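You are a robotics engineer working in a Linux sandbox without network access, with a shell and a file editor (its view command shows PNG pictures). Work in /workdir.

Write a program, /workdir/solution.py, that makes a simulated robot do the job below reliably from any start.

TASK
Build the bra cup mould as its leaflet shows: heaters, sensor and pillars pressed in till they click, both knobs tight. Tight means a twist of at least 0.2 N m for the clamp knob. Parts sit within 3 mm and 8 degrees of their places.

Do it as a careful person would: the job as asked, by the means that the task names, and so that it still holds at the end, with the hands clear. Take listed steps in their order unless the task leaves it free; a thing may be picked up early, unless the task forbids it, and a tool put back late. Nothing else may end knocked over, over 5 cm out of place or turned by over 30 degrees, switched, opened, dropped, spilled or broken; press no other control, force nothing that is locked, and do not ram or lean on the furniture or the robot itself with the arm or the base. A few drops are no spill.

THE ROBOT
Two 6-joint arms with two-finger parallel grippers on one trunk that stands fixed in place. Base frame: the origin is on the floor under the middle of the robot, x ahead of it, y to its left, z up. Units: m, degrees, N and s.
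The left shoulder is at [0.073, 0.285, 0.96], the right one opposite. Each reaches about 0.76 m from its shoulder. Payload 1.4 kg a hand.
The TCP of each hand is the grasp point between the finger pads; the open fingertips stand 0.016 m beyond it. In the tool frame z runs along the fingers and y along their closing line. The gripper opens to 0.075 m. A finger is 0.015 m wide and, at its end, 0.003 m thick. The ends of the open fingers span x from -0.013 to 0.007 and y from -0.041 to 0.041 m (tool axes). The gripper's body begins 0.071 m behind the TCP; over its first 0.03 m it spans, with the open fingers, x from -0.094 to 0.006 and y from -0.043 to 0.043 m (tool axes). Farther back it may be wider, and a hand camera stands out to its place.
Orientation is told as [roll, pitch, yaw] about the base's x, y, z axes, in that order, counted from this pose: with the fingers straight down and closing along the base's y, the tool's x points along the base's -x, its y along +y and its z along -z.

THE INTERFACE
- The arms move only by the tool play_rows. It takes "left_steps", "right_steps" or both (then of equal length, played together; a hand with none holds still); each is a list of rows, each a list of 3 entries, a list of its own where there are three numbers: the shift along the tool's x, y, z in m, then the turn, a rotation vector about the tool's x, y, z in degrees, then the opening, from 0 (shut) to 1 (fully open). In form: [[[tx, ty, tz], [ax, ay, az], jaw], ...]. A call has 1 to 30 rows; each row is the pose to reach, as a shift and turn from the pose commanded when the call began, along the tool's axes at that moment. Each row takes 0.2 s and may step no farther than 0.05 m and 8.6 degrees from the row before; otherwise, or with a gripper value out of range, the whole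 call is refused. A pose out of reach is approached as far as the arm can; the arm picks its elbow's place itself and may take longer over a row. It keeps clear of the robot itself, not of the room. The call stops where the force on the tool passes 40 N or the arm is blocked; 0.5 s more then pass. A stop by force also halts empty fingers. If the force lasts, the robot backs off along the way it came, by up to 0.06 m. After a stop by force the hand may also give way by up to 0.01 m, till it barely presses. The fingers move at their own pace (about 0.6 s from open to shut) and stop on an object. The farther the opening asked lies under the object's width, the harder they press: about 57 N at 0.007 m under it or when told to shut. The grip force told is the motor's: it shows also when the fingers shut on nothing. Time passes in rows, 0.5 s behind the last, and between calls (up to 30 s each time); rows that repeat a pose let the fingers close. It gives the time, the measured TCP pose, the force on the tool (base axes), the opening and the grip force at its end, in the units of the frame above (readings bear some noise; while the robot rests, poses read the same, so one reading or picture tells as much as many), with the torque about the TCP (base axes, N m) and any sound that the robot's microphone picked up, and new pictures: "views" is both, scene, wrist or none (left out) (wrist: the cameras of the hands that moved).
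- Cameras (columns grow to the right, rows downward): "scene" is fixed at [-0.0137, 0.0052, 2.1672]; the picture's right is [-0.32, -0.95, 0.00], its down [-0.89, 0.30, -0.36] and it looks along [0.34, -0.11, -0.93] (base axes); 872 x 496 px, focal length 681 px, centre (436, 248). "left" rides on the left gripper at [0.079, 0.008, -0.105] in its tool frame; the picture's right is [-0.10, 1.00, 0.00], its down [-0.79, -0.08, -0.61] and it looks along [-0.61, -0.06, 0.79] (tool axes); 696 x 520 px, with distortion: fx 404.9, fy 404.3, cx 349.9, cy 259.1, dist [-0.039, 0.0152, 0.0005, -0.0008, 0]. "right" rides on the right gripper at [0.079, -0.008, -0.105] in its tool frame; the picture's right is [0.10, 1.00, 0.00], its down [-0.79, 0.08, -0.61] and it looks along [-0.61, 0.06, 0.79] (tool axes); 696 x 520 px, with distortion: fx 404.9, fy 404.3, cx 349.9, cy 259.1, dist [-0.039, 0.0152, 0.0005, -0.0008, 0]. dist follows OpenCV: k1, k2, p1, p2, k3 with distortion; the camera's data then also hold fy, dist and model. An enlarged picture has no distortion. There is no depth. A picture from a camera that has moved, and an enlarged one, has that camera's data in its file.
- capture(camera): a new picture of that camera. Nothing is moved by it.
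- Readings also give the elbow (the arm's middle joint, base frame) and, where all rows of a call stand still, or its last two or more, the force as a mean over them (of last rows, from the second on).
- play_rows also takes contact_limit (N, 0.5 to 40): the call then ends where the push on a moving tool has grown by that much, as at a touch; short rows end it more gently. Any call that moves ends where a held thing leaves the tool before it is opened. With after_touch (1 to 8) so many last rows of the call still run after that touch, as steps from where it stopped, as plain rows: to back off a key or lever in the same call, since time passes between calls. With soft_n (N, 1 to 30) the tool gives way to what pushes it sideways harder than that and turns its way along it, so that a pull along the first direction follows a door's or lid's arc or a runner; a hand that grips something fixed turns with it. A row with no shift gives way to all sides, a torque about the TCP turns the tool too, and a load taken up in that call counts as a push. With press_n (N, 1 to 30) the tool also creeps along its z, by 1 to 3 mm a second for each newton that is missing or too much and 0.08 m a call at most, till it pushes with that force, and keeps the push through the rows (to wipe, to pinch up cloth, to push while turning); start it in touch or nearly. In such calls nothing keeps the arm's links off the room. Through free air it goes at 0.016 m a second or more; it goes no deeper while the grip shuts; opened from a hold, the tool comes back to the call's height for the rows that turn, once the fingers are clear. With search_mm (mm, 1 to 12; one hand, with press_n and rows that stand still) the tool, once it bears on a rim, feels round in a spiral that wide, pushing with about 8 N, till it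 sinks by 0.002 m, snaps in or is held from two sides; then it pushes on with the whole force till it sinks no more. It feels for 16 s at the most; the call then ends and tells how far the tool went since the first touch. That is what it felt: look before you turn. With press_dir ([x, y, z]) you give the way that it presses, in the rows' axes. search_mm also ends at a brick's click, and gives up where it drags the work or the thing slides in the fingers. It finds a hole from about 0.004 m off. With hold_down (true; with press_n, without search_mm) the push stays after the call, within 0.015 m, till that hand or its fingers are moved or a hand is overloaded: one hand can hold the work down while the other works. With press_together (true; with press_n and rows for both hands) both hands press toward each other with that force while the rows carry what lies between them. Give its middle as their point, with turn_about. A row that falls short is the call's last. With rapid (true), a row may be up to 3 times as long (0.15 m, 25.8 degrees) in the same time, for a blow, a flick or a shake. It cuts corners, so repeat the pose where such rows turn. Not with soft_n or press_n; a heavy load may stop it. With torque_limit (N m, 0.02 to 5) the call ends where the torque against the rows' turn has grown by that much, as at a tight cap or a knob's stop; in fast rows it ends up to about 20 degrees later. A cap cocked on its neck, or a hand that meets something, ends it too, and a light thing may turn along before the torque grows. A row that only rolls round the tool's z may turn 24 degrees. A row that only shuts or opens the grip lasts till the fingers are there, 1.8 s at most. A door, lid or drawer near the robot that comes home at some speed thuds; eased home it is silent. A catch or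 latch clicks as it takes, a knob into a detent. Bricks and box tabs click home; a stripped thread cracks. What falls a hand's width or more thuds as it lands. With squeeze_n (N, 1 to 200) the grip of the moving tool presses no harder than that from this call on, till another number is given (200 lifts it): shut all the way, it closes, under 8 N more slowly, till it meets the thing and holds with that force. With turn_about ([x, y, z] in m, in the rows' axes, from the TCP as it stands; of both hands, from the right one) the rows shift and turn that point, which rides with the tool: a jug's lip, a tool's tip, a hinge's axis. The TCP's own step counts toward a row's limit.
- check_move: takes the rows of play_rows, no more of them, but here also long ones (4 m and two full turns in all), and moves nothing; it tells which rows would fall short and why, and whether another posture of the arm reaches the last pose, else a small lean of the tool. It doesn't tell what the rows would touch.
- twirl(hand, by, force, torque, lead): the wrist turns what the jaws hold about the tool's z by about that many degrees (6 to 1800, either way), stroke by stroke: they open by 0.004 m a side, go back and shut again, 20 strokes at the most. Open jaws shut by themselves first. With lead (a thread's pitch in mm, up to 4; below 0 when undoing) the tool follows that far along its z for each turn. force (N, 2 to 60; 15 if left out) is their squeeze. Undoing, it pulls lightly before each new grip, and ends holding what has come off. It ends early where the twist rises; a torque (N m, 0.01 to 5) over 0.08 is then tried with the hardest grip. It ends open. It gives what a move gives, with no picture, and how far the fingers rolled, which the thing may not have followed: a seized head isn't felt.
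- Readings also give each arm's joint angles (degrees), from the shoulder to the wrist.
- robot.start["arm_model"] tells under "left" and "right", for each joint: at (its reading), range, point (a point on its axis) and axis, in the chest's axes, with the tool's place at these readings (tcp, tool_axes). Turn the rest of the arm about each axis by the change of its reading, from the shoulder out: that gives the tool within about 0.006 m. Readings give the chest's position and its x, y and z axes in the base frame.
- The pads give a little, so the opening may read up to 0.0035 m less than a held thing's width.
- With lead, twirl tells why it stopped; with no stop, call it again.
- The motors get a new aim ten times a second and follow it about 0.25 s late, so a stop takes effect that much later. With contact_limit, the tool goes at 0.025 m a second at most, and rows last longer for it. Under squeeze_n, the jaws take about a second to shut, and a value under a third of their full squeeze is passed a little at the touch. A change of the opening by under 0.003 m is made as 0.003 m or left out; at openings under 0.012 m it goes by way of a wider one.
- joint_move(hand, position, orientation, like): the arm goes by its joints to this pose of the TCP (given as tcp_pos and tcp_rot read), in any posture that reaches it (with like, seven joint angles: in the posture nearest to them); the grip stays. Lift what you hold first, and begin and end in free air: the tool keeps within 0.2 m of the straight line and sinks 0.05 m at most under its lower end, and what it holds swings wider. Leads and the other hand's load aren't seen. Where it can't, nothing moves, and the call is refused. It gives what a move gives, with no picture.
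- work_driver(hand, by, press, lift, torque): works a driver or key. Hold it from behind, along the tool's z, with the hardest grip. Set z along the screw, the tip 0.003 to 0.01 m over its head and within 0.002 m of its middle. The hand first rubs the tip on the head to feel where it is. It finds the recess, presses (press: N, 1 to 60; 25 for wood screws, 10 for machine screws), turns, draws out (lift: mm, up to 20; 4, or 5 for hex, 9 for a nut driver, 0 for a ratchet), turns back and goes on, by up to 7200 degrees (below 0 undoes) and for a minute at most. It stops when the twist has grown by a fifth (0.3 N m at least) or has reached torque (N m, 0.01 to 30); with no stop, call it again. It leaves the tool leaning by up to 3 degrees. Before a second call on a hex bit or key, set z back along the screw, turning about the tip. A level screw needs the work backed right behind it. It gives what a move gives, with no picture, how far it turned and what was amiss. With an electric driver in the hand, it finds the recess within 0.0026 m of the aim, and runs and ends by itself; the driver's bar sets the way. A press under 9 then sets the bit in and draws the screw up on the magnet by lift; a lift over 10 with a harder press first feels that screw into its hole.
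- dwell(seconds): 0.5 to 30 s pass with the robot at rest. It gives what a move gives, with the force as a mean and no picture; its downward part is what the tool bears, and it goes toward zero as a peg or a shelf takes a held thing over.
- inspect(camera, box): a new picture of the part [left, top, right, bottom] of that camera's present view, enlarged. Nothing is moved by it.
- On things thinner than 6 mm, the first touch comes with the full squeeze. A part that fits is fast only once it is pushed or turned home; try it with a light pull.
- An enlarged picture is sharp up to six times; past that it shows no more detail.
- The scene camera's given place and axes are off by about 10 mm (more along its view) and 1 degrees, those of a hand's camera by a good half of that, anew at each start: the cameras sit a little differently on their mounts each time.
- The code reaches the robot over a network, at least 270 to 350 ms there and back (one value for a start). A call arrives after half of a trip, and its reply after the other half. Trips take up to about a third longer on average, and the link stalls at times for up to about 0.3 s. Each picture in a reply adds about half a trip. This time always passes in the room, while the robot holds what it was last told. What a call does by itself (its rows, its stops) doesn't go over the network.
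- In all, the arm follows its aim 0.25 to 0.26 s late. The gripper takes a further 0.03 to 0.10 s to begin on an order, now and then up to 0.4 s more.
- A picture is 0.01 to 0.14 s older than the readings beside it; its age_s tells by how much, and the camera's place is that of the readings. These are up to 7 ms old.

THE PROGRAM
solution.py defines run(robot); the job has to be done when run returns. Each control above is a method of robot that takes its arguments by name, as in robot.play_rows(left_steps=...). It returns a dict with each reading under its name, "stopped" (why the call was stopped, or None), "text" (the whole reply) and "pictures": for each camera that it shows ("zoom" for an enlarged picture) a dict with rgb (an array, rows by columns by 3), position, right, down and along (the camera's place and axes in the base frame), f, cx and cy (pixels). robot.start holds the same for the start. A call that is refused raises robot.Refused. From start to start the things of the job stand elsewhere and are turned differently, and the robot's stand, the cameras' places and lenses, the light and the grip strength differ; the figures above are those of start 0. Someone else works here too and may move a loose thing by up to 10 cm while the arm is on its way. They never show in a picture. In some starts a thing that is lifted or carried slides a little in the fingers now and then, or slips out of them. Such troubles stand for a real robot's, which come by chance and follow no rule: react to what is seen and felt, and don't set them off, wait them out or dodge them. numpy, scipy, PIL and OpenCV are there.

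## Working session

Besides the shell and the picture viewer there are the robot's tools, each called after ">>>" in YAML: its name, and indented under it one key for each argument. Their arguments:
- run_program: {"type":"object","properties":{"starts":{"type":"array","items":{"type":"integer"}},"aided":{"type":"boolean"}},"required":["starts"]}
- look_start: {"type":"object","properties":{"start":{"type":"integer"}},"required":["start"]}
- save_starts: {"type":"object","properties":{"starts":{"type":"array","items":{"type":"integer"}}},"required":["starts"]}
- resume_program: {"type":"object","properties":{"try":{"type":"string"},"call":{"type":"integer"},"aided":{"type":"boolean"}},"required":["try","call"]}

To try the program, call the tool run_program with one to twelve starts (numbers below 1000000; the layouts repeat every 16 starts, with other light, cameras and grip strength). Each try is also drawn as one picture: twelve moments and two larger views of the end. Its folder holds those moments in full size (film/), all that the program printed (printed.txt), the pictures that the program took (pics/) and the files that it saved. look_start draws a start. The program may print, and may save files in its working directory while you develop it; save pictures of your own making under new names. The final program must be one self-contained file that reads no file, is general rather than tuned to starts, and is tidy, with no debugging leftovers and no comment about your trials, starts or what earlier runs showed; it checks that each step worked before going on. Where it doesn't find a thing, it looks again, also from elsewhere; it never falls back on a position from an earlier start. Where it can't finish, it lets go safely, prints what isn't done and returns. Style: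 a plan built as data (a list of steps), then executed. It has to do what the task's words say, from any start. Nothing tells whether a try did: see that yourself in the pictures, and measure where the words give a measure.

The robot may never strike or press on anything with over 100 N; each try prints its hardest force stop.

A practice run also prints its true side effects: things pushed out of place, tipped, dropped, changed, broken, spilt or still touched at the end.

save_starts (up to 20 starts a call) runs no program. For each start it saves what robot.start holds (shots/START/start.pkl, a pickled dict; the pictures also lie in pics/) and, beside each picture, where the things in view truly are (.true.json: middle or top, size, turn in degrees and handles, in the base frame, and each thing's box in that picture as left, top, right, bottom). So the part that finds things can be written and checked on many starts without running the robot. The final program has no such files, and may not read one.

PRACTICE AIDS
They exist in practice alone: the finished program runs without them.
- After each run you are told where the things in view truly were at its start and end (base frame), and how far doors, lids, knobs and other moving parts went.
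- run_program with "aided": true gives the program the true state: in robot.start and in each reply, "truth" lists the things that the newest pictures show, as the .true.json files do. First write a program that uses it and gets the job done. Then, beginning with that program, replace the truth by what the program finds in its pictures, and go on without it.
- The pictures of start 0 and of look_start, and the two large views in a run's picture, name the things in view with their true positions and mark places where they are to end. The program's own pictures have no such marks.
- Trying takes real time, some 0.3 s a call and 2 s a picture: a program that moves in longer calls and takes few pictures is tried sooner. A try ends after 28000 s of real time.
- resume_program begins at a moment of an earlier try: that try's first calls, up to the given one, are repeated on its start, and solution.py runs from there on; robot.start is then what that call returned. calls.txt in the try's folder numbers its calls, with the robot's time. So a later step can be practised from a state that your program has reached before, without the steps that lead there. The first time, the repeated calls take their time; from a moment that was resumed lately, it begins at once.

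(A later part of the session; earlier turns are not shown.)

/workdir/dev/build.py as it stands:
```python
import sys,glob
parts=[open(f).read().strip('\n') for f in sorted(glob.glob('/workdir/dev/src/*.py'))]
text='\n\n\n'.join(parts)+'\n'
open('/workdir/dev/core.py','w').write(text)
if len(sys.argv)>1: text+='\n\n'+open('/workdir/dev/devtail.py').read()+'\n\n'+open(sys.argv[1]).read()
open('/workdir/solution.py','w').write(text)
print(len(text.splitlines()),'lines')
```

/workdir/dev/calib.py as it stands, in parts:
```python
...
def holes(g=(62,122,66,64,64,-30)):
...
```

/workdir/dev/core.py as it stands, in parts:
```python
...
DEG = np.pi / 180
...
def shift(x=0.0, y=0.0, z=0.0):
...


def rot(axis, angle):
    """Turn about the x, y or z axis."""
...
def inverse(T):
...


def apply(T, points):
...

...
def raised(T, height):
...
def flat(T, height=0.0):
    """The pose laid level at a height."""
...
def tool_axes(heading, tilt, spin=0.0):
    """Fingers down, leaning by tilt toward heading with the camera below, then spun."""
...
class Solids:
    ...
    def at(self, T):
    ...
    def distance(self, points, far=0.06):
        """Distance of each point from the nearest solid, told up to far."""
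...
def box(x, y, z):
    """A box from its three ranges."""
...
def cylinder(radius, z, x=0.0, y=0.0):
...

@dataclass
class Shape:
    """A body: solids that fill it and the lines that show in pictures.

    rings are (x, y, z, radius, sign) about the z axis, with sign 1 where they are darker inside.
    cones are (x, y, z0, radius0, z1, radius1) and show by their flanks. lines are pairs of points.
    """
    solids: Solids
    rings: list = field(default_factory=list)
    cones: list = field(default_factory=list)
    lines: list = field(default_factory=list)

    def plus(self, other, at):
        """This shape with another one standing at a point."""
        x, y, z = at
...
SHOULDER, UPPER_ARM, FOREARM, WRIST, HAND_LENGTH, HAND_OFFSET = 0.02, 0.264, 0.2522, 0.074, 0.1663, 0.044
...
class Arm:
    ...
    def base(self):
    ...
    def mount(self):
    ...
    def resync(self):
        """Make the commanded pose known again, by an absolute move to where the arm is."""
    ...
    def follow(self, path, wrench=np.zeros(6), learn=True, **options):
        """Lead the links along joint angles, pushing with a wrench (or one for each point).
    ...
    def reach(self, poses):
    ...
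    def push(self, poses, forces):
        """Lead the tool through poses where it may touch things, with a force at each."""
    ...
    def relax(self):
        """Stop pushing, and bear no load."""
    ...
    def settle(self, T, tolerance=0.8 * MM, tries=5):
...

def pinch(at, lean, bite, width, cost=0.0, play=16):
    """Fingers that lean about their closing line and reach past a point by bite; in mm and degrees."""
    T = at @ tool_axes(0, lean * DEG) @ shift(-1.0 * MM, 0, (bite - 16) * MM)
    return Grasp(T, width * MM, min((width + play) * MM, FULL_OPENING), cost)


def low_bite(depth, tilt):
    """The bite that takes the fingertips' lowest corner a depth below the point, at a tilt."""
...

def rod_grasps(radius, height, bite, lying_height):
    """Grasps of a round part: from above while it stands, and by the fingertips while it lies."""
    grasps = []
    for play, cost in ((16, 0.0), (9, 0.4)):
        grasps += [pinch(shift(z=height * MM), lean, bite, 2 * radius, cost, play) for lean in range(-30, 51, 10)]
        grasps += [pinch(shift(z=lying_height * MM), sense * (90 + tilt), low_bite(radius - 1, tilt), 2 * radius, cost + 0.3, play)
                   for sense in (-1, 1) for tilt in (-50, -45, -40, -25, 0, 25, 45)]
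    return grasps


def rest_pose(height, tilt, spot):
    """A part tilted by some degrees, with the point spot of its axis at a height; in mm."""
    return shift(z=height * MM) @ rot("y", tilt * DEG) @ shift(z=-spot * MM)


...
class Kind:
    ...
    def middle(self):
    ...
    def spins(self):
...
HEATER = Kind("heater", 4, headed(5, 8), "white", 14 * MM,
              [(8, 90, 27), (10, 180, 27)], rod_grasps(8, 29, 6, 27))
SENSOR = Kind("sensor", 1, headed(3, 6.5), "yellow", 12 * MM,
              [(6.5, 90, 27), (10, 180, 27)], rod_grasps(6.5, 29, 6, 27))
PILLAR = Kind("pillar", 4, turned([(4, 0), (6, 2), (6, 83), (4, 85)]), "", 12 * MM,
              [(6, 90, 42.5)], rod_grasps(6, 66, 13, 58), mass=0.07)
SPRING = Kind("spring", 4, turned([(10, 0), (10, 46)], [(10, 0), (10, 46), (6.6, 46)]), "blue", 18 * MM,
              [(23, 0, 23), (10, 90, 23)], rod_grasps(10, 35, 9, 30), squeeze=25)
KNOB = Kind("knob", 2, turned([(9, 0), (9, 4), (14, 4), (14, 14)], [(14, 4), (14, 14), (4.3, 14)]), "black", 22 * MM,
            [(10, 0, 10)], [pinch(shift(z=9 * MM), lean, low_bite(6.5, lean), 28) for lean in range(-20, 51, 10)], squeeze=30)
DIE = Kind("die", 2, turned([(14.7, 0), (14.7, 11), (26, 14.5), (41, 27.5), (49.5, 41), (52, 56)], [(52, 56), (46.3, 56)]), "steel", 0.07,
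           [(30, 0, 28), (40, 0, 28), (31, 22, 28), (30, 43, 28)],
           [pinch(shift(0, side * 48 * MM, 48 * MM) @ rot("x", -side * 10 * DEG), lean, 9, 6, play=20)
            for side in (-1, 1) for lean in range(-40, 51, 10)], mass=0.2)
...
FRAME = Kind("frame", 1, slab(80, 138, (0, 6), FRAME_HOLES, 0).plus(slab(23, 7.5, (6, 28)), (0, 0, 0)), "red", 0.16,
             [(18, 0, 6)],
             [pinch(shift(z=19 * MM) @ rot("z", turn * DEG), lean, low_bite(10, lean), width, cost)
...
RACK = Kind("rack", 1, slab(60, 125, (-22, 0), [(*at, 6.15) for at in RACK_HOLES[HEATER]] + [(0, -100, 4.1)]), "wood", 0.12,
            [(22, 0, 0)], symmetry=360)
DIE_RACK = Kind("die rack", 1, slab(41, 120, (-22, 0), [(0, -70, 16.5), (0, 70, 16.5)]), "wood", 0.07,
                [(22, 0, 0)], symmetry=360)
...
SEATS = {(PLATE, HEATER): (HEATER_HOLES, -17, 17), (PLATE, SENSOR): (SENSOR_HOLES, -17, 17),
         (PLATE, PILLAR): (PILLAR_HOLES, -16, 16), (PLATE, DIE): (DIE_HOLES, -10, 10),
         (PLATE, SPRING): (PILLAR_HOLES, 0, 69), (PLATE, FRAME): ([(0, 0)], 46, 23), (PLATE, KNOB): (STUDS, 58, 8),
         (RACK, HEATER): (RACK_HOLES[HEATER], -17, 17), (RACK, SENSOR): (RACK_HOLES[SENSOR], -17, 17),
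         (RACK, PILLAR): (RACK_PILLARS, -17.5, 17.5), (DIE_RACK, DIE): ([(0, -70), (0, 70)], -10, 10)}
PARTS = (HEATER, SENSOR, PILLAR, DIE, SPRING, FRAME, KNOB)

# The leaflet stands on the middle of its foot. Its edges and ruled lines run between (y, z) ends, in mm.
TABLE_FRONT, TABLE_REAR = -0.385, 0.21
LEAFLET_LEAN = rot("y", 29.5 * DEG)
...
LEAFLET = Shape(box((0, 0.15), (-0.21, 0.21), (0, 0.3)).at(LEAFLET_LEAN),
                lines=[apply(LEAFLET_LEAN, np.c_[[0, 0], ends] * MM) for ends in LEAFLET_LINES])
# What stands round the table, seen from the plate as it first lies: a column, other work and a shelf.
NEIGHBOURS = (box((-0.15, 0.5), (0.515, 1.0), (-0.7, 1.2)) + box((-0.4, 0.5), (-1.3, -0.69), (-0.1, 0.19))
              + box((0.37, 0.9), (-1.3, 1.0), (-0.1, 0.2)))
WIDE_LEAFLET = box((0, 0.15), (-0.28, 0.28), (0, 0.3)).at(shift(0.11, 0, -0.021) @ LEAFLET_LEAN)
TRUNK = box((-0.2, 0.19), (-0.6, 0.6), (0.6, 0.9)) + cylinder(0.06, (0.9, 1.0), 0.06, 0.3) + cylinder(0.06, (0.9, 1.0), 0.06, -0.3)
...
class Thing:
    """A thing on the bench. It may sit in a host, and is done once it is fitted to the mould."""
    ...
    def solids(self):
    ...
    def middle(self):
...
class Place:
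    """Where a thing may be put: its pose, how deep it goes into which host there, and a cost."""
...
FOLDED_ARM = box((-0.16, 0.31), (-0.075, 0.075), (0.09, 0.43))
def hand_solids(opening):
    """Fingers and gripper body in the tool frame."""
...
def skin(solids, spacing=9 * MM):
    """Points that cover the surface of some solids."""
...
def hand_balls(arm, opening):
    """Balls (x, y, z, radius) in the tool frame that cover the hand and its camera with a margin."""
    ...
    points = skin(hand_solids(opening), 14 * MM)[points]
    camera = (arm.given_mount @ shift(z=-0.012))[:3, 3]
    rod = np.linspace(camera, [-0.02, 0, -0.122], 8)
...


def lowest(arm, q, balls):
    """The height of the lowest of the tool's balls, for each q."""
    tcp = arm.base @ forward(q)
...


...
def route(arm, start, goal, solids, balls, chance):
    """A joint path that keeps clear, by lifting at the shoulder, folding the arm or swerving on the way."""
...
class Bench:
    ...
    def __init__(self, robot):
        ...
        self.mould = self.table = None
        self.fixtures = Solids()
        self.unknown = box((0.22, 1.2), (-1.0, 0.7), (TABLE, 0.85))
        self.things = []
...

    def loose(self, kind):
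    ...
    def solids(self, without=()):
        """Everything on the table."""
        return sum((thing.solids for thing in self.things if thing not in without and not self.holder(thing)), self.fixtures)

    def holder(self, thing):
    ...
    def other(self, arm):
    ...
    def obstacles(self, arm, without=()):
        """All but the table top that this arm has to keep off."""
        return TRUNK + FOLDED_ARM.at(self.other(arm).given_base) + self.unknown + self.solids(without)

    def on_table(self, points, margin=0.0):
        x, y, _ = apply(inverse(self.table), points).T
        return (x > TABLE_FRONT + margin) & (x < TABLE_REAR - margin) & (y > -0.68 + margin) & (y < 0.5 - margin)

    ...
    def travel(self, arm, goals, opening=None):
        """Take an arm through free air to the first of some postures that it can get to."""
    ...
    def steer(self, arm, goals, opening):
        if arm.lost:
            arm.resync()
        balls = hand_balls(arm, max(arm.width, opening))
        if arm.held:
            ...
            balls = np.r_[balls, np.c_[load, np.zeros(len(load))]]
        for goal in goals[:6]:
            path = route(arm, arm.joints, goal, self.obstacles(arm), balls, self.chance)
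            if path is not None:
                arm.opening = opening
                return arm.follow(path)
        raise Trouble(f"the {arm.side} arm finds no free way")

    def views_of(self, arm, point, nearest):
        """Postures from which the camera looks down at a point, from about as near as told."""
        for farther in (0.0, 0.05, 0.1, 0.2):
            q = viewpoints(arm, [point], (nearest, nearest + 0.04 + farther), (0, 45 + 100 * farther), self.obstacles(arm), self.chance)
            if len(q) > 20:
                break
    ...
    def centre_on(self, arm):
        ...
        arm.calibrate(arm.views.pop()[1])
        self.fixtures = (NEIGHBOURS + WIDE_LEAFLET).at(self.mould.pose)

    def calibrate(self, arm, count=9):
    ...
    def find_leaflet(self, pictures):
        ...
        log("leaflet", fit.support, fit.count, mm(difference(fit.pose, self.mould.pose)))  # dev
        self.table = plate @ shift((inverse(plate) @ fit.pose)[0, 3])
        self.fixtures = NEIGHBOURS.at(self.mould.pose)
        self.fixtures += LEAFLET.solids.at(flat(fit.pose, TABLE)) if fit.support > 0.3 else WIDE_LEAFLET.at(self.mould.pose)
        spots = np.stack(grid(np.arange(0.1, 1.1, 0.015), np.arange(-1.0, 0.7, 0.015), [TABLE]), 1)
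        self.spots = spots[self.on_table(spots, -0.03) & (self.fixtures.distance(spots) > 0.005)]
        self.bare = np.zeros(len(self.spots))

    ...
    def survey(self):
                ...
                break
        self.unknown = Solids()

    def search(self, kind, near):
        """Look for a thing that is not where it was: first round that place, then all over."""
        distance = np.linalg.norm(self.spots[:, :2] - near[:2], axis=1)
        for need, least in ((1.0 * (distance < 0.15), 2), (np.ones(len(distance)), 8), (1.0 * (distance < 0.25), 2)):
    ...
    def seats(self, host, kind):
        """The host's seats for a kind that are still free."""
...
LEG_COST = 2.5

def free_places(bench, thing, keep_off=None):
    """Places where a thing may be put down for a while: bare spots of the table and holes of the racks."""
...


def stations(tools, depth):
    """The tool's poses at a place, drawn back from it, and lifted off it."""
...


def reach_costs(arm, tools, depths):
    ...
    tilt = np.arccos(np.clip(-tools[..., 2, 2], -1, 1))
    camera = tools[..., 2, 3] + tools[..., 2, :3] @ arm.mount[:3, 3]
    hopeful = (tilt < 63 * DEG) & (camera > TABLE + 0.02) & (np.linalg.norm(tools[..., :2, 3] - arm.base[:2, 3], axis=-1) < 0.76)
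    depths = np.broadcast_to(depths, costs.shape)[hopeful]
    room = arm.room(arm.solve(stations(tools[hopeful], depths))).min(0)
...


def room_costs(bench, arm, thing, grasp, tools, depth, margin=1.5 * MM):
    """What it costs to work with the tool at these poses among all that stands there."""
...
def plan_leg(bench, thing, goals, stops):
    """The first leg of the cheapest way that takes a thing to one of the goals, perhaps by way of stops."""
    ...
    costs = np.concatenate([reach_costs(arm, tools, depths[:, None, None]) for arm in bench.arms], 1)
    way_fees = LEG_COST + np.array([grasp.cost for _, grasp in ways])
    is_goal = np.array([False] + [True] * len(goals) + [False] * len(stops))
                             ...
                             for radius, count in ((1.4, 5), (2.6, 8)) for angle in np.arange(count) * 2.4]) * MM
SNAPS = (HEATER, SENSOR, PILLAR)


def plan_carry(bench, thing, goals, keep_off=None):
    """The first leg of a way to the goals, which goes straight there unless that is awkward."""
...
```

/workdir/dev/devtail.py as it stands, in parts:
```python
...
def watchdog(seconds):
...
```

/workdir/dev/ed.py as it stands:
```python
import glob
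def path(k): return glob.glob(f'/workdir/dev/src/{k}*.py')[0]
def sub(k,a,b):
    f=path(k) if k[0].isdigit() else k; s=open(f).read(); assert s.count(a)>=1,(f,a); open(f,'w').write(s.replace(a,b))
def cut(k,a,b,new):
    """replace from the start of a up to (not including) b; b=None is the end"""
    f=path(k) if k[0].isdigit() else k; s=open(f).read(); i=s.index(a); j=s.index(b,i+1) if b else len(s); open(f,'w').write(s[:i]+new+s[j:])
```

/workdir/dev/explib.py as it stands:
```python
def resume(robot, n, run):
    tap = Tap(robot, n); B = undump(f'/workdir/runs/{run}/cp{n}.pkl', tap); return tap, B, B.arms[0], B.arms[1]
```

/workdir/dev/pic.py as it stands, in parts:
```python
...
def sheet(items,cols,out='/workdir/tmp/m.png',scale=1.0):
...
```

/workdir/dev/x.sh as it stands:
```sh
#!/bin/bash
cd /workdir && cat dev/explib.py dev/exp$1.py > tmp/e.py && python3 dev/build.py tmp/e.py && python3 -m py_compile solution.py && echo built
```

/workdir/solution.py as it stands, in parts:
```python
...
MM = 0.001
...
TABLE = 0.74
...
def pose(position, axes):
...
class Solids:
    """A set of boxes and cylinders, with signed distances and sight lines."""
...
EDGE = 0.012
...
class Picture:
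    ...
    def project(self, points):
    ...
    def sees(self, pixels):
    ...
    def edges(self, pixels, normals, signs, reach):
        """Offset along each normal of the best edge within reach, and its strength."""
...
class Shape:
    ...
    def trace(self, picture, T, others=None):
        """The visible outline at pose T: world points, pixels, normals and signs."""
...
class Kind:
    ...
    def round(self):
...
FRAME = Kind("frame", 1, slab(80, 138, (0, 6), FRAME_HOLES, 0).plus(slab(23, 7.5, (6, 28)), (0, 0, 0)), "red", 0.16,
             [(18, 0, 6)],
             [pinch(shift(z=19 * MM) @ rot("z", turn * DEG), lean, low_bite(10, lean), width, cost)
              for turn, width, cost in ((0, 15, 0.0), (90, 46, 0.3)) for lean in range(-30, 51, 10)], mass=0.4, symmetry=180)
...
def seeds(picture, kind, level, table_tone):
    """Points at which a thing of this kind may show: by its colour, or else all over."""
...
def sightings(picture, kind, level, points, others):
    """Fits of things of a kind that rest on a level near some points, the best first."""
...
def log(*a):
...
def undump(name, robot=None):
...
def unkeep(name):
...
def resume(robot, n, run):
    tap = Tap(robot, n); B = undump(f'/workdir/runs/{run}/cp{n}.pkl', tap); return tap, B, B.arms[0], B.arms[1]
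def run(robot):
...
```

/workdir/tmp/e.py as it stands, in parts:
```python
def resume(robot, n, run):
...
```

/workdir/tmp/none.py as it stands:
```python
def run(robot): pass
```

```bash
cd /workdir && python3 dev/build.py tmp/none.py >/dev/null; cat > dev/off.py <<'E'
import sys,glob; sys.path[:0]=['/workdir','/workdir/dev']
import solution; from pic import *
solution.log=lambda *a:None
def load(run,n=None):
    fs=sorted(glob.glob(f'/workdir/runs/{run}/cp*.pkl'),key=lambda f:int(f.split('/cp')[-1][:-4]))
    return undump(f'/workdir/runs/{run}/'+(f'cp{n}.pkl' if isinstance(n,int) else n) if n else fs[-1])
def sides(run): return {int(l.split()[0][1:]):l.split("'")[3] for l in open(f'/workdir/runs/{run}/log.txt') if ' capture ' in l}
def P(run,n): return unkeep(f'/workdir/runs/{run}/p{n}.pic')
def marked(p,items,others=None):
    im=p.rgb.copy()
    for shape,T in items:
        pts,px,n,sg=shape.trace(p,T,others)
        if len(px)<2: continue
        gap,st=p.edges(px,n,sg,2.0)
        for v,g,s in zip(px,gap,st): cv2.circle(im,tuple(int(x) for x in v*8),9,(0,255,0) if abs(g)<1 and s>0.6*EDGE else (255,0,255),-1,cv2.LINE_AA,3)
    return im
E
cat > tmp/t.py <<'E'
import sys; sys.path[:0]=['/workdir/dev']
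from off import *
ims=[]
for run,c in (('025_start1',(.598,.42,.758)),('025_start5',(.56,.22,.758))):
  B=load(run); k=0
  for n,s in sides(run).items():
    if n<60: continue
    p=P(run,n); u=p.project(np.array(c))
    if not (p.sees(u) and p.clear[int(u[1]),int(u[0])]): continue
    pts=seeds(p,FRAME,TABLE,np.median(B.table_tones[s],0))
    fits=sightings(p,FRAME,TABLE,pts[:15],Solids()) if len(pts) else []
    print(run,n,(pts[:3,:2]/MM).round().tolist(),[(round(float(f.support),2),f.count,(f.pose[:3,3]/MM).round().tolist()) for f in fits[:1]])
    if k<3: ims.append((str(n),marked(p,[(FRAME.shape,f.pose) for f in fits[:1]]))); k+=1
sheet(ims,3,scale=0.55)
E
python3 tmp/t.py
```

```text
025_start1 66 [[636.0, 421.0]] [(0.81, 427, [598.0, 419.0, 752.0])]
025_start1 81 [[645.0, 352.0]] [(0.88, 305, [598.0, 420.0, 751.0])]
025_start1 86 [[630.0, 406.0]] [(0.82, 276, [597.0, 421.0, 752.0])]
025_start1 114 [[625.0, 315.0], [558.0, 501.0]] [(0.45, 142, [660.0, 354.0, 753.0])]
025_start1 137 [[668.0, 405.0]] [(0.87, 335, [598.0, 419.0, 753.0])]
025_start1 153 [[638.0, 445.0]] [(0.73, 266, [597.0, 421.0, 750.0])]
025_start1 158 [] []
025_start1 185 [[568.0, 434.0]] [(0.8, 425, [598.0, 420.0, 753.0])]
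025_start1 203 [[632.0, 397.0], [1112.0, 544.0]] [(0.88, 279, [596.0, 420.0, 753.0])]
025_start5 67 [[588.0, 189.0]] [(0.87, 292, [562.0, 217.0, 750.0])]
025_start5 87 [[530.0, 231.0]] [(0.87, 361, [563.0, 220.0, 751.0])]
025_start5 116 [[612.0, 293.0]] [(0.79, 247, [560.0, 221.0, 750.0])]
025_start5 118 [[531.0, 133.0]] [(0.39, 373, [545.0, 92.0, 751.0])]
025_start5 133 [[603.0, 209.0]] [(0.67, 316, [563.0, 219.0, 750.0])]
025_start5 146 [[603.0, 191.0]] [(0.74, 232, [563.0, 220.0, 749.0])]
025_start5 155 [[505.0, 211.0]] [(0.75, 329, [562.0, 218.0, 749.0])]
025_start5 166 [[612.0, 211.0]] [(0.77, 334, [565.0, 221.0, 752.0])]
025_start5 171 [[623.0, 346.0], [610.0, 186.0]] [(0.64, 256, [561.0, 218.0, 752.0])]
```

View /workdir/tmp/m.png

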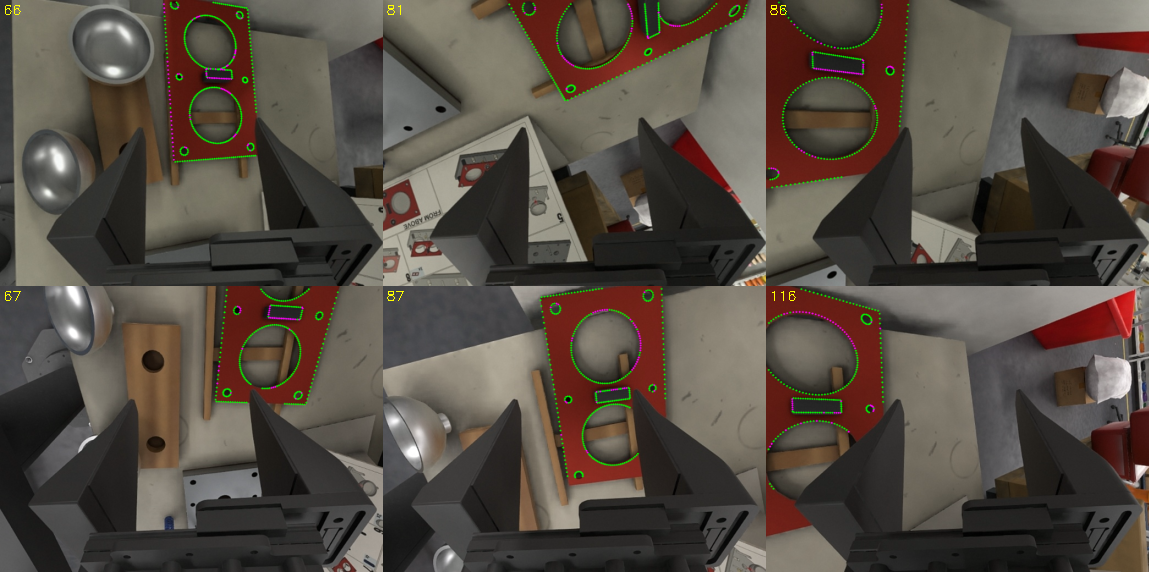

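```bash
cd /workdir && cat > tmp/ed1.py <<'E'
import sys; sys.path[:0]=['/workdir/dev']
from ed import *
cut('40','# What stands round the table','WIDE_LEAFLET','''# What stands round the table: other work and a shelf, seen from the plate, and a column at its left end.
NEIGHBOURS = box((-0.4, 0.5), (-1.3, -0.69), (-0.1, 0.19)) + box((0.37, 0.9), (-1.3, 1.0), (-0.1, 0.2))
COLUMN = box((-0.3, 0.5), (0.015, 0.5), (-0.7, 1.2))
''')
cut('40','TRUNK =',None,'''TRUNK = (box((-0.2, 0.19), (-0.6, 0.6), (0.6, 0.9)) + box((-0.3, 0.1), (-0.1, 0.1), (0.9, 1.6))
         + cylinder(0.08, (0.9, 1.04), 0.06, 0.3) + cylinder(0.08, (0.9, 1.04), 0.06, -0.3))
''')
sub('60','''        self.fixtures = Solids()
''','''        self.left_end = 0.5
        self.leaflet = Solids()
''')
sub('60','self.holder(thing)), self.fixtures)','self.holder(thing)), self.leaflet)')
sub('60','''        return TRUNK + FOLDED_ARM.at(self.other(arm).given_base) + self.unknown + self.solids(without)''','''        solids = TRUNK + FOLDED_ARM.at(self.other(arm).given_base) + self.unknown + self.solids(without)
        return solids + (NEIGHBOURS + COLUMN.at(shift(0.15, self.left_end))).at(self.table) if self.mould else solids''')
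sub('60','''        self.fixtures = (NEIGHBOURS + WIDE_LEAFLET).at(self.mould.pose)
''','''        self.table, self.leaflet = self.mould.pose, WIDE_LEAFLET.at(self.mould.pose)
''')
cut('60','        self.table = plate @ shift(','        spots = np.stack','''        if fit.support > 0.4:
            self.leaflet = LEAFLET.solids.at(flat(fit.pose, TABLE))
        self.front = (inverse(plate) @ fit.pose)[0, 3] - LEAFLET_SETBACK
''')
sub('60','self.fixtures.distance(spots)','self.leaflet.distance(spots)')
sub('60','self.left_end = 0.5','self.front, self.left_end = -0.2, 0.5')
sub('60','(x > TABLE_FRONT + margin) & (x < TABLE_REAR - margin) & (y > -0.68 + margin) & (y < 0.5 - margin)','(x > self.front + margin) & (x < self.front + TABLE_DEPTH - margin) & (y > margin - 0.68) & (y < self.left_end - margin)')
sub('40','TABLE_FRONT, TABLE_REAR = -0.385, 0.21','LEAFLET_SETBACK, TABLE_DEPTH = 0.385, 0.595')
sub('60','''        self.unknown = Solids()

''','''        self.unknown = Solids()
        for thing in self.loose(FRAME) + self.loose(DIE):
            self.left_end = max(self.left_end, apply(inverse(self.table), skin(thing.solids))[:, 1].max())

''')
sub('60','''        for goal in goals[:6]:
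            path = route(arm, arm.joints, goal, self.obstacles(arm), balls, self.chance)
            if path is not None:
                arm.opening = opening
                return arm.follow(path)
''','''        for goal in goals[:6]:
            if arm.lost:
                arm.resync()
            path = route(arm, arm.joints, goal, self.obstacles(arm), balls, self.chance)
            if path is not None:
                arm.opening = opening
                try:
                    return arm.follow(path)
                except Trouble:
                    if arm.held:
                        raise
''')
sub('60','''        if arm.lost:
            arm.resync()
        balls =''','''        balls =''')
sub('40','COLUMN = box((-0.3, 0.5)','COLUMN = box((-0.15, 0.5)')
sub('60','COLUMN.at(shift(0.15, self.left_end))','COLUMN.at(shift(0, self.left_end))')
open('dev/devtail.py','a').write('''
def upgrade(B):
    if hasattr(B, 'fixtures'):
        f = B.fixtures; B.leaflet = Solids(f.poses[3:], f.halves[3:], f.rounds[3:]); del B.fixtures
        B.front = (inverse(B.mould.pose) @ B.table)[0, 3] - LEAFLET_SETBACK; B.table = B.mould.pose; B.left_end = 0.5
        for thing in B.loose(FRAME) + B.loose(DIE): B.left_end = max(B.left_end, apply(inverse(B.table), skin(thing.solids))[:, 1].max())
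    return B
''')
sub('dev/explib.py',"B = undump(f'/workdir/runs/{run}/cp{n}.pkl', tap)","B = upgrade(undump(f'/workdir/runs/{run}/cp{n}.pkl', tap))")
sub('dev/off.py',"    return undump(f'/workdir/runs/{run}/'+(f'cp{n}.pkl' if isinstance(n,int) else n) if n else fs[-1])","    return upgrade(undump(f'/workdir/runs/{run}/'+(f'cp{n}.pkl' if isinstance(n,int) else n) if n else fs[-1]))")
E
python3 tmp/ed1.py; python3 dev/build.py tmp/none.py; cat > dev/feas.py <<'E'
import sys; sys.path[:0]=['/workdir/dev']
from off import *
RUNS={0:'025_start0',1:'025_start1',2:'021_start2',3:'021_start3',4:'025_start4',5:'025_start5',6:'021_start6',8:'025_start8',9:'025_start9'}
def scene(s):
    B=load(RUNS[s])
    for k in PARTS:
        f=sorted(B.loose(k),key=lambda t:-t.merit); B.things=[t for t in B.things if t not in f[k.count:]]
    if s==1: B.things.append(Thing(FRAME,shift(.598,.42,.752)@rot('z',1*DEG),2)); B.left_end=.552
    if s==5: B.loose(FRAME)[0].pose=shift(.563,.219,.751)@rot('z',-7*DEG); B.left_end=.555
    return B
def tilt(T): return round(np.arccos(-T[2,2])/DEG)
if __name__=='__main__':
  for s in map(int,sys.argv[1:]):
    B=scene(s); t0=time.time(); out=[]
    for kind in PARTS:
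        line=[]
        while B.loose(kind):
            seat=max(B.seats(B.mould,kind),key=lambda p:np.linalg.norm((p.pose-B.arms[0].base)[:2,3]))
            opts=[(plan_leg(B,t,[seat],[]),t) for t in B.loose(kind)]
            if min((l.cost for l,t in opts if l),default=99)>7: opts=[(plan_leg(B,t,[seat],free_places(B,t)),t) for t in B.loose(kind)]
            leg,t=min(opts,key=lambda o:o[0].cost if o[0] else 99)
            w=f'{leg.cost:.1f}' if leg else 'X'
            for _ in range(4):
                if leg is None: w+='!'; break
                w+=leg.arm.side[0]
                t.pose,t.host=leg.place.pose,leg.place.host
                if leg.place is seat: break
                leg=plan_carry(B,t,[seat])
            t.pose,t.host,t.done=seat.pose,B.mould,True; line.append(w)
        out.append(kind.name[:3]+' '+' '.join(line))
    print(s,(B.mould.pose[:2,3]/MM).round(),' | '.join(out),f'{time.time()-t0:.0f}s',flush=True)
E
(timeout 560 python3 dev/feas.py 0 1 2 3 > tmp/a.txt 2>&1 &  timeout 560 python3 dev/feas.py 4 5 6 8 9 > tmp/b.txt 2>&1; wait); cat tmp/a.txt tmp/b.txt
```

```text
1818 lines
0 [ 484. -175.] hea X! X! X! X! | sen X! | pil 3.1r 2.9r 3.0r 3.0r | die 3.2r 5.7r | spr 3.3r 2.9r 2.9r 3.2r | fra X! | kno 3.0r 3.1r 56s
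1 [533.   8.] hea X! X! 8.0rl X! | sen X! | pil 6.7r 4.1r 3.7r 3.7r | die 2.7l 3.6l | spr 3.8l 2.8l 3.8r X! | fra 3.5l | kno 4.2r 3.0r 88s
2 [ 588. -128.] hea X! X! X! 9.5rr | sen X! | pil 5.7r 5.6r 5.7r 6.0r | die 2.9r 4.1r | spr 5.5l 4.2r 3.3r 2.9r | fra X! | kno 4.1r 3.0r 98s
3 [472. -91.] hea 9.0rl X! X! X! | sen X! | pil 3.7r 2.8r 2.9r 2.8r | die 2.7l 2.9r | spr 3.5r 2.8r 4.6r X! | fra 4.1l | kno 3.0r 3.1r 40s
4 [589. -32.] hea X! 12.4rr 8.4rl 9.3rr | sen X! | pil X! 4.7r 4.7r 4.7r | die 3.2l 5.0l | spr 5.1l 4.6r 4.1l 2.9r | fra 4.9l | kno 4.9r 3.1r 122s
5 [ 476. -188.] hea 9.3rr 9.8rr 10.0rl X! | sen X! | pil 3.0r 2.8r 2.9r 3.0r | die 2.6r 4.6r | spr 3.0r 2.8r 2.7r 5.0r | fra X! | kno 2.9r 3.4r 59s
6 [439. -38.] hea 8.5rl X! X! X! | sen X! | pil 3.7r 2.7r 2.6r 2.6r | die 2.6l 5.2l | spr 2.9l 2.9r 2.8r 2.7r | fra 3.0l | kno 3.0r 2.8r 39s
8 [492.  66.] hea 7.8l X! X! X! | sen X! | pil 6.1l 4.7r 3.3r 3.0r | die 3.0l 4.2l | spr 2.9l 2.7l 3.4r 4.0r | fra 2.9l | kno 3.1l 3.3l 36s
9 [ 595. -187.] hea 13.6rr 12.4rr 9.6rr X! | sen X! | pil 5.2r 4.8r 5.2r 5.7r | die 2.9r 3.6r | spr X! 4.1r 3.1r X! | fra X! | kno 4.1r 2.9r 49s
```

```bash
cd /workdir
cat > dev/exp11.py <<'E'
def run(robot):
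    watchdog(600)
    tap, B, R, L = resume(robot, 158, '025_start9')
    for x, y, h, t, z in ((.60, -.25, 5, 78, .80), (.49, -.08, 55, 62, .77), (.47, -.1, 55, 45, .755), (.43, -.12, -90, -48, .775)):
        T = shift(x, y, z) @ tool_axes(h * DEG, t * DEG)
        try:
            B.travel(R, [R.reach(raised(T, 0.05))], 0.025); R.settle(raised(T, 0.03))
            R.push([raised(T, k * MM) for k in range(28, -12, -3)], np.zeros((14, 3))); R.push([R.tool] * 3, [-3 * Z] * 3)
            tool = R.tool; cam = tool @ R.given_mount @ shift(z=-0.012); pts = apply(tool, skin(hand_solids(R.width)))
            print(t, 'tcp', round((tool[2, 3] - TABLE) / MM, 1), 'tilt', round(np.arccos(-tool[2, 2]) / DEG, 1), 'cam', round((cam[2, 3] - TABLE) / MM, 1), 'hand', round((pts[:, 2].min() - TABLE) / MM, 1), R.reply['right_wrist_force'])
            R.relax(); R.line(raised(T, 0.05))
        except Trouble as e: print(t, e)
E
dev/x.sh 11
```

```text
1831 lines
built
```

>>> resume_program:
  try: "025_start9"
  call: 158
  aided: true

```text
start 9: the program ran to its end; ended at 552 s after 38 calls; force stops 0; side effects: none; picture: runs/026_start9/film.png
truly, at the start (base frame, m): die spring middle [0.448, -0.502, 0.763], turned 6.0 degrees; die spring middle [0.424, -0.321, 0.763], turned 25.0 degrees; die spring middle [0.752, -0.446, 0.763], turned 146.0 degrees; die spring middle [0.415, -0.66, 0.763], turned 41.0 degrees; cup die middle [0.405, 0.244, 0.77], turned -40.0 degrees; cup die middle [0.469, 0.091, 0.78], turned -94.0 degrees; clamp frame middle [0.637, 0.13, 0.766], turned -95.0 degrees; guide pillar middle [0.67, -0.374, 0.787], turned -89.0 degrees; guide pillar middle [0.671, -0.424, 0.787], turned -89.0 degrees; guide pillar middle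 [0.672, -0.474, 0.787], turned -89.0 degrees; guide pillar middle [0.673, -0.524, 0.787], turned -89.0 degrees; heater cartridge middle [0.449, -0.46, 0.748], turned 72.0 degrees; heater cartridge middle [0.527, -0.561, 0.748], turned -63.0 degrees; heater cartridge middle [0.434, -0.599, 0.748], turned -152.0 degrees; heater cartridge middle [0.721, -0.385, 0.748], turned 158.0 degrees; heat sensor middle [0.515, -0.478, 0.746], turned -20.0 degrees
truly, at the end (base frame, m): die spring middle [0.448, -0.502, 0.763], turned 6.0 degrees; die spring middle [0.424, -0.321, 0.763], turned 25.0 degrees; die spring middle [0.752, -0.446, 0.763], turned 146.0 degrees; die spring middle [0.415, -0.66, 0.763], turned 41.0 degrees; cup die middle [0.405, 0.244, 0.77], turned -40.0 degrees; cup die middle [0.469, 0.091, 0.78], turned -94.0 degrees; clamp frame middle [0.637, 0.13, 0.766], turned -95.0 degrees; guide pillar middle [0.67, -0.374, 0.787], turned -89.0 degrees; guide pillar middle [0.671, -0.424, 0.787], turned -89.0 degrees; guide pillar middle [0.672, -0.474, 0.787], turned -89.0 degrees; guide pillar middle [0.673, -0.524, 0.787], turned -89.0 degrees; heater cartridge middle [0.449, -0.46, 0.748], turned 72.0 degrees; heater cartridge middle [0.527, -0.561, 0.748], turned -63.0 degrees; heater cartridge middle [0.434, -0.599, 0.748], turned -152.0 degrees; heater cartridge middle [0.721, -0.385, 0.748], turned 158.0 degrees; heat sensor middle [0.515, -0.478, 0.746], turned -20.0 degrees
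78 tcp 76.5 tilt 79.7 cam 12.2 hand 66.7 [-0.9, -0.3, 7.6]
62 tcp 28.7 tilt 61.3 cam 8.0 hand 14.7 [-1.0, -0.5, 5.2]
45 tcp 15.2 tilt 45.0 cam 35.1 hand -1.1 [-2.0, -2.8, 8.2]
-48 tcp 33.8 tilt 48.3 cam 174.2 hand -2.0 [0.0, 1.6, 4.5]
```

```bash
cd /workdir
cat > tmp/ed1.py <<'E'
import sys; sys.path[:0]=['/workdir/dev']
from ed import *
cut('50','    camera = (arm.given_mount','def lowest','''    camera = box((-0.01, 0.01), (-0.01, 0.01), (-0.024, 0)).at(arm.given_mount)
    rod = np.linspace(camera.poses[0, :3, 3], [-0.02, 0, -0.122], 9)[1:]
    motor = np.linspace([-HAND_OFFSET, 0, -0.11], [-HAND_OFFSET, 0, -HAND_LENGTH], 4)
    return np.vstack([np.c_[group, np.broadcast_to(radius, len(group))] for group, radius in (
        (points, np.clip(-0.03 * points[:, 2], 0, 3 * MM)), (skin(camera, 0.02), 2.5 * MM), (rod, 0.012), (motor, 0.036))])


''')
cut('40','@dataclass\nclass Grasp','def pinch','''@dataclass
class Grasp:
    """The tool's pose on a part, the width held, the opening beforehand and a cost.

    A grasp that is not firm leaves it open how a lying part turns between the fingers.
    """
    pose: np.ndarray
    width: float
    opening: float
    cost: float = 0.0
    firm: bool = True


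''')
cut('40','def rod_grasps','def rest_pose','''def rod_grasps(radius, length, height, bite, lying_height):
    """Grasps of a round part: from above while it stands, and by the fingertips while it lies."""
    grasps = []
    for play, cost in ((16, 0.0), (9, 0.4)):
        grasps += [pinch(shift(z=height * MM), lean, bite, 2 * radius, cost, play) for lean in (-30, -15, 0, 15, 30, 40, 50, 58)]
        grasps += [pinch(shift(z=lying_height * MM), lean, low_bite(radius - 1.2, abs(lean) - 90), 2 * radius, cost + 0.3, play)
                   for lean in (-115, -90, -65, -45, -37, 56, 70, 90, 115, 143)]
    for turn, lean in [(turn, 53) for turn in range(18, 360, 18) if turn != 180] + [(turn, 20) for turn in (45, 90, 135, 225, 270, 315)]:
        across, along = abs(np.cos(turn * DEG)), abs(np.sin(turn * DEG))
        at = shift(z=(length / 2 if along > 0.8 else lying_height) * MM) @ rot("y", -90 * DEG) @ rot("z", turn * DEG)
        if length * along < 55:
            grasps.append(replace(pinch(at, lean, low_bite(radius - 1.2, lean), 2 * radius * across + length * along, 2.0, 14), firm=False))
    return grasps


''')
sub('40','rod_grasps(8, 29','rod_grasps(8, 37, 29'); sub('40','rod_grasps(6.5, 29','rod_grasps(6.5, 37, 29')
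sub('40','rod_grasps(6, 66','rod_grasps(6, 85, 66'); sub('40','rod_grasps(10, 35','rod_grasps(10, 46, 35')
sub('40','''             [(18, 0, 6)],''','''             [(6, 0, 6), (18, 0, 6)],''')
sub('40','low_bite(6.5, lean), 28) for lean in range(-20, 51, 10)]','low_bite(6.5, lean), 28, cost, play)\n                           for play, cost in ((16, 0.0), (9, 0.4)) for lean in (-20, -10, 0, 10, 20, 30, 40, 47, 53)]')
cut('70','def free_places','def stations','''def free_places(bench, thing, keep_off=Solids()):
    """Places where a thing may be put down for a while: bare spots of the table, and free holes."""
    kind, spots = thing.kind, bench.spots
    others = bench.solids([thing]) + keep_off
    flawed = spots[(bench.bare <= 0) & (thing.solids.distance(spots) > 0.025)]
    gaps = np.min([others.distance(spots + 0.012 * Z, 0.1), others.distance(spots + 0.05 * Z, 0.1),
                   cKDTree(flawed).query(spots)[0] + 0.015], 0)
    far = np.min([np.linalg.norm(spots[:, :2] - arm.base[:2, 3], axis=1) for arm in bench.arms], 0)
    middles = spots[bench.on_table(spots, 0.03 + 0.12 * kind.size) & (far < 0.58) & (gaps > 0.02)][::2]
    rest = kind.rests[0]
    headings = np.arange(0, 360 if kind.round else 180, 30 if rest[1] else 360 if kind.round else 10) * DEG
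    poses = shift(*middles.T)[:, None] @ rot("z", headings) @ rest_pose(*rest)
    hull = np.unique(np.round(apply(rest_pose(*rest), skin(kind.shape.solids, 0.03))[:, :2], 2), axis=0)
    feet = apply(shift(*middles.T)[:, None] @ rot("z", headings), np.c_[hull, np.zeros(len(hull))])
    room = gaps[cKDTree(spots).query(feet)[1]].min(2)
    places = []
    while room.size and room.max() > 0.015:
        best = np.minimum(room, 0.06).mean(1).argmax()
        places += [Place(T, cost=2 * np.exp(-gap / 0.02)) for T, gap in zip(poses[best], room[best]) if gap > 0.015]
        room[np.linalg.norm(middles - middles[best], axis=1) < 0.1 - 0.3 * kind.size] = 0
        room[room <= 0.015] = 0
    for host in bench.loose(RACK) + bench.loose(DIE_RACK) + [bench.mould] * (kind in SNAPS):
        if (host.kind, kind) in SEATS:
            places += [replace(seat, cost=0.8) for seat in bench.seats(host, kind)]
    return places


''')
sub('70','''    camera = tools[..., 2, 3] + tools[..., 2, :3] @ arm.mount[:3, 3]
    hopeful = (tilt < 63 * DEG) & (camera > TABLE + 0.02) & (np.linalg.norm(tools[..., :2, 3] - arm.base[:2, 3], axis=-1) < 0.76)
''','''    corners = np.c_[arm.given_mount[:3, 3], (0, 0.012, 0.016), (0, -0.012, 0.016), (-0.093, 0.02, -0.051), (-0.093, -0.02, -0.051)]
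    hopeful = ((tilt < 63 * DEG) & (tools[..., 2, 3] + np.min(tools[..., 2, :3] @ corners, -1) > TABLE)
               & (np.linalg.norm(tools[..., :2, 3] - arm.base[:2, 3], axis=-1) < 0.76))
''')
sub('70','''    way_fees = LEG_COST''','''    costs[np.ix_(np.abs(poses[:, 2, 2]) > 0.5, [not grasp.firm for _, grasp in ways])] = np.inf
    way_fees = LEG_COST''')
sub('80','SNAPS = (HEATER, SENSOR, PILLAR)\n','')
sub('40','PARTS = (','SNAPS = (HEATER, SENSOR, PILLAR)\nPARTS = (')
sub('80','keep_off=None','keep_off=Solids()')
E
python3 tmp/ed1.py; python3 dev/build.py tmp/none.py; (timeout 560 python3 dev/feas.py 0 1 2 3 > tmp/a.txt 2>&1 &  timeout 560 python3 dev/feas.py 4 5 6 8 9 > tmp/b.txt 2>&1; wait); cat tmp/a.txt tmp/b.txt
```

```text
1835 lines
0 [ 484. -175.] hea 8.3rr 8.8rr X! X! | sen X! | pil 3.2r 2.9r 3.1r 3.1r | die 3.2r 5.7r | spr 3.3r 2.8r 2.9r 3.5r | fra 7.2r | kno 3.0r 3.0r 13s
1 [533.   8.] hea 9.9rl 10.0rr 8.8ll 10.3rr | sen 7.7rr | pil 7.2r 4.1r 3.7r 3.7r | die 2.7l 3.6l | spr 3.8l 2.8l 3.8r 5.9r | fra 3.5l | kno 4.2r 3.0r 21s
2 [ 588. -128.] hea 10.5rl 9.1rr 9.8rr 8.9rr | sen 6.0r | pil 5.9r 5.9r 5.9r 6.0r | die 2.8r 4.1r | spr 5.4l 4.2r 3.4r 2.8r | fra X! | kno 4.1r 3.0r 14s
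3 [472. -91.] hea 6.1r 9.7rr X! X! | sen 7.9rr | pil 3.7r 2.8r 2.8r 2.9r | die 2.7l 2.8r | spr 3.5r 2.8r 4.5r X! | fra 4.1l | kno 3.0r 3.1r 11s
4 [589. -32.] hea 10.1ll 9.1rr 8.1rl 8.9rr | sen 9.2rl | pil 7.4r 4.7r 4.7r 4.8r | die 3.1l 5.0l | spr 5.1l 4.6r 4.0l 2.8r | fra 4.9l | kno 4.7r 3.1r 15s
5 [ 476. -188.] hea 8.2rr 8.7rr 9.2rr 9.6rr | sen 8.2rr | pil 3.0r 2.8r 2.8r 3.3r | die 2.6r 4.6r | spr 3.3r 2.8r 2.7r 5.7r | fra 8.6lr | kno 2.9r 3.4r 24s
6 [439. -38.] hea 8.3rl 9.9rr 10.3rr 10.8rr | sen 9.9rr | pil 3.7r 2.8r 2.6r 2.6r | die 2.6l 4.7l | spr 2.8l 2.9r 2.8r 2.7r | fra 3.0l | kno 3.0r 2.8r 41s
8 [492.  66.] hea 7.8rl 5.8r X! X! | sen 4.7l | pil 6.1l 4.7r 3.2r 3.1r | die 3.0l 4.0l | spr 2.8l 2.7l 3.3r 4.0r | fra 2.9l | kno 3.1l 3.3l 10s
9 [ 595. -187.] hea 12.5rr 12.2rr 9.4rr X! | sen 8.9rr | pil 5.3r 4.8r 5.2r 6.0r | die 2.9r 3.6r | spr 6.4l 4.1r 3.3r X! | fra X! | kno 4.1r 2.9r 14s
```

```bash
cd /workdir && cat > tmp/t.py <<'E'
import sys; sys.path[:0]=['/workdir/dev']
from feas import *
def picks(B,t):
    n=0;best=99
    for a in B.arms:
        for g in t.kind.grasps:
            if not g.firm and abs(t.pose[2,2])>.5: continue
            c=room_costs(B,a,t,g,t.pose@t.kind.spins@g.pose,0.0); n+=np.isfinite(c).sum(); best=min(best,c.min()+g.cost)
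    return f'{n}/{best:.1f}'
for s in (0,3,8,9,2):
    B=scene(s); al=list(B.things); rack=B.loose(RACK)[0]
    for t in al:
        if t.kind in (HEATER,SENSOR,SPRING,KNOB,FRAME):
            B.things=al; a=picks(B,t)
            if a.startswith('0/') or t.kind is FRAME:
                B.things=[x for x in al if x.kind is not PILLAR]; b=picks(B,t); B.things=[x for x in al if x.kind not in (PILLAR,RACK)]; c=picks(B,t); B.things=[t]; d=picks(B,t)
                print(s,t.kind.name,(t.middle[:2]/MM).round(),'r',[round(np.linalg.norm(t.middle[:2]-x.base[:2,3])/MM) for x in B.arms],'axis',round(np.arctan2(t.pose[1,2],t.pose[0,2])/DEG),'rack',(rack.pose[:2,3]/MM).round(),a,b,c,d)
E
python3 tmp/t.py
```

```text
0 frame [540. 136.] r [649, 525] axis -176 rack [ 520. -469.] 14/0.1 14/0.1 14/0.1 15/0.1
0 sensor [ 701. -470.] r [663, 1016] axis 91 rack [ 520. -469.] 0/99.0 0/99.0 5/2.6 5/2.5
0 heater [ 737. -445.] r [693, 1022] axis 142 rack [ 520. -469.] 0/99.0 0/99.0 1/3.1 1/3.0
0 heater [ 682. -594.] r [688, 1102] axis 42 rack [ 520. -469.] 0/99.0 0/99.0 3/2.6 3/2.6
3 frame [575. 324.] r [809, 530] axis 35 rack [ 526. -393.] 12/0.2 12/0.2 12/0.2 12/0.2
3 heater [ 720. -451.] r [677, 1006] axis 43 rack [ 526. -393.] 0/99.0 0/99.0 4/2.6 4/2.6
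3 heater [ 657. -341.] r [599, 883] axis -85 rack [ 526. -393.] 0/99.0 4/2.3 11/2.3 11/2.3
8 frame [533. 367.] r [817, 474] axis -143 rack [ 548. -235.] 21/0.0 21/0.0 21/0.0 21/0.0
8 heater [ 621. -147.] r [582, 712] axis -96 rack [ 548. -235.] 0/99.0 0/99.0 10/2.3 12/2.3
8 heater [ 693. -187.] r [643, 793] axis -46 rack [ 548. -235.] 0/99.0 0/99.0 4/2.6 4/2.6
9 frame [642. 127.] r [722, 601] axis 38 rack [ 640. -477.] 1/0.4 1/0.4 1/0.4 3/0.3
9 spring [ 750. -450.] r [706, 1011] axis 124 rack [ 640. -477.] 0/99.0 0/99.0 12/0.8 12/0.8
9 heater [ 727. -382.] r [672, 946] axis 67 rack [ 640. -477.] 0/99.0 0/99.0 2/2.6 5/2.6
2 frame [726. 236.] r [855, 669] axis -162 rack [ 664. -444.] 1/0.9 1/0.9 1/0.9 1/0.9
```

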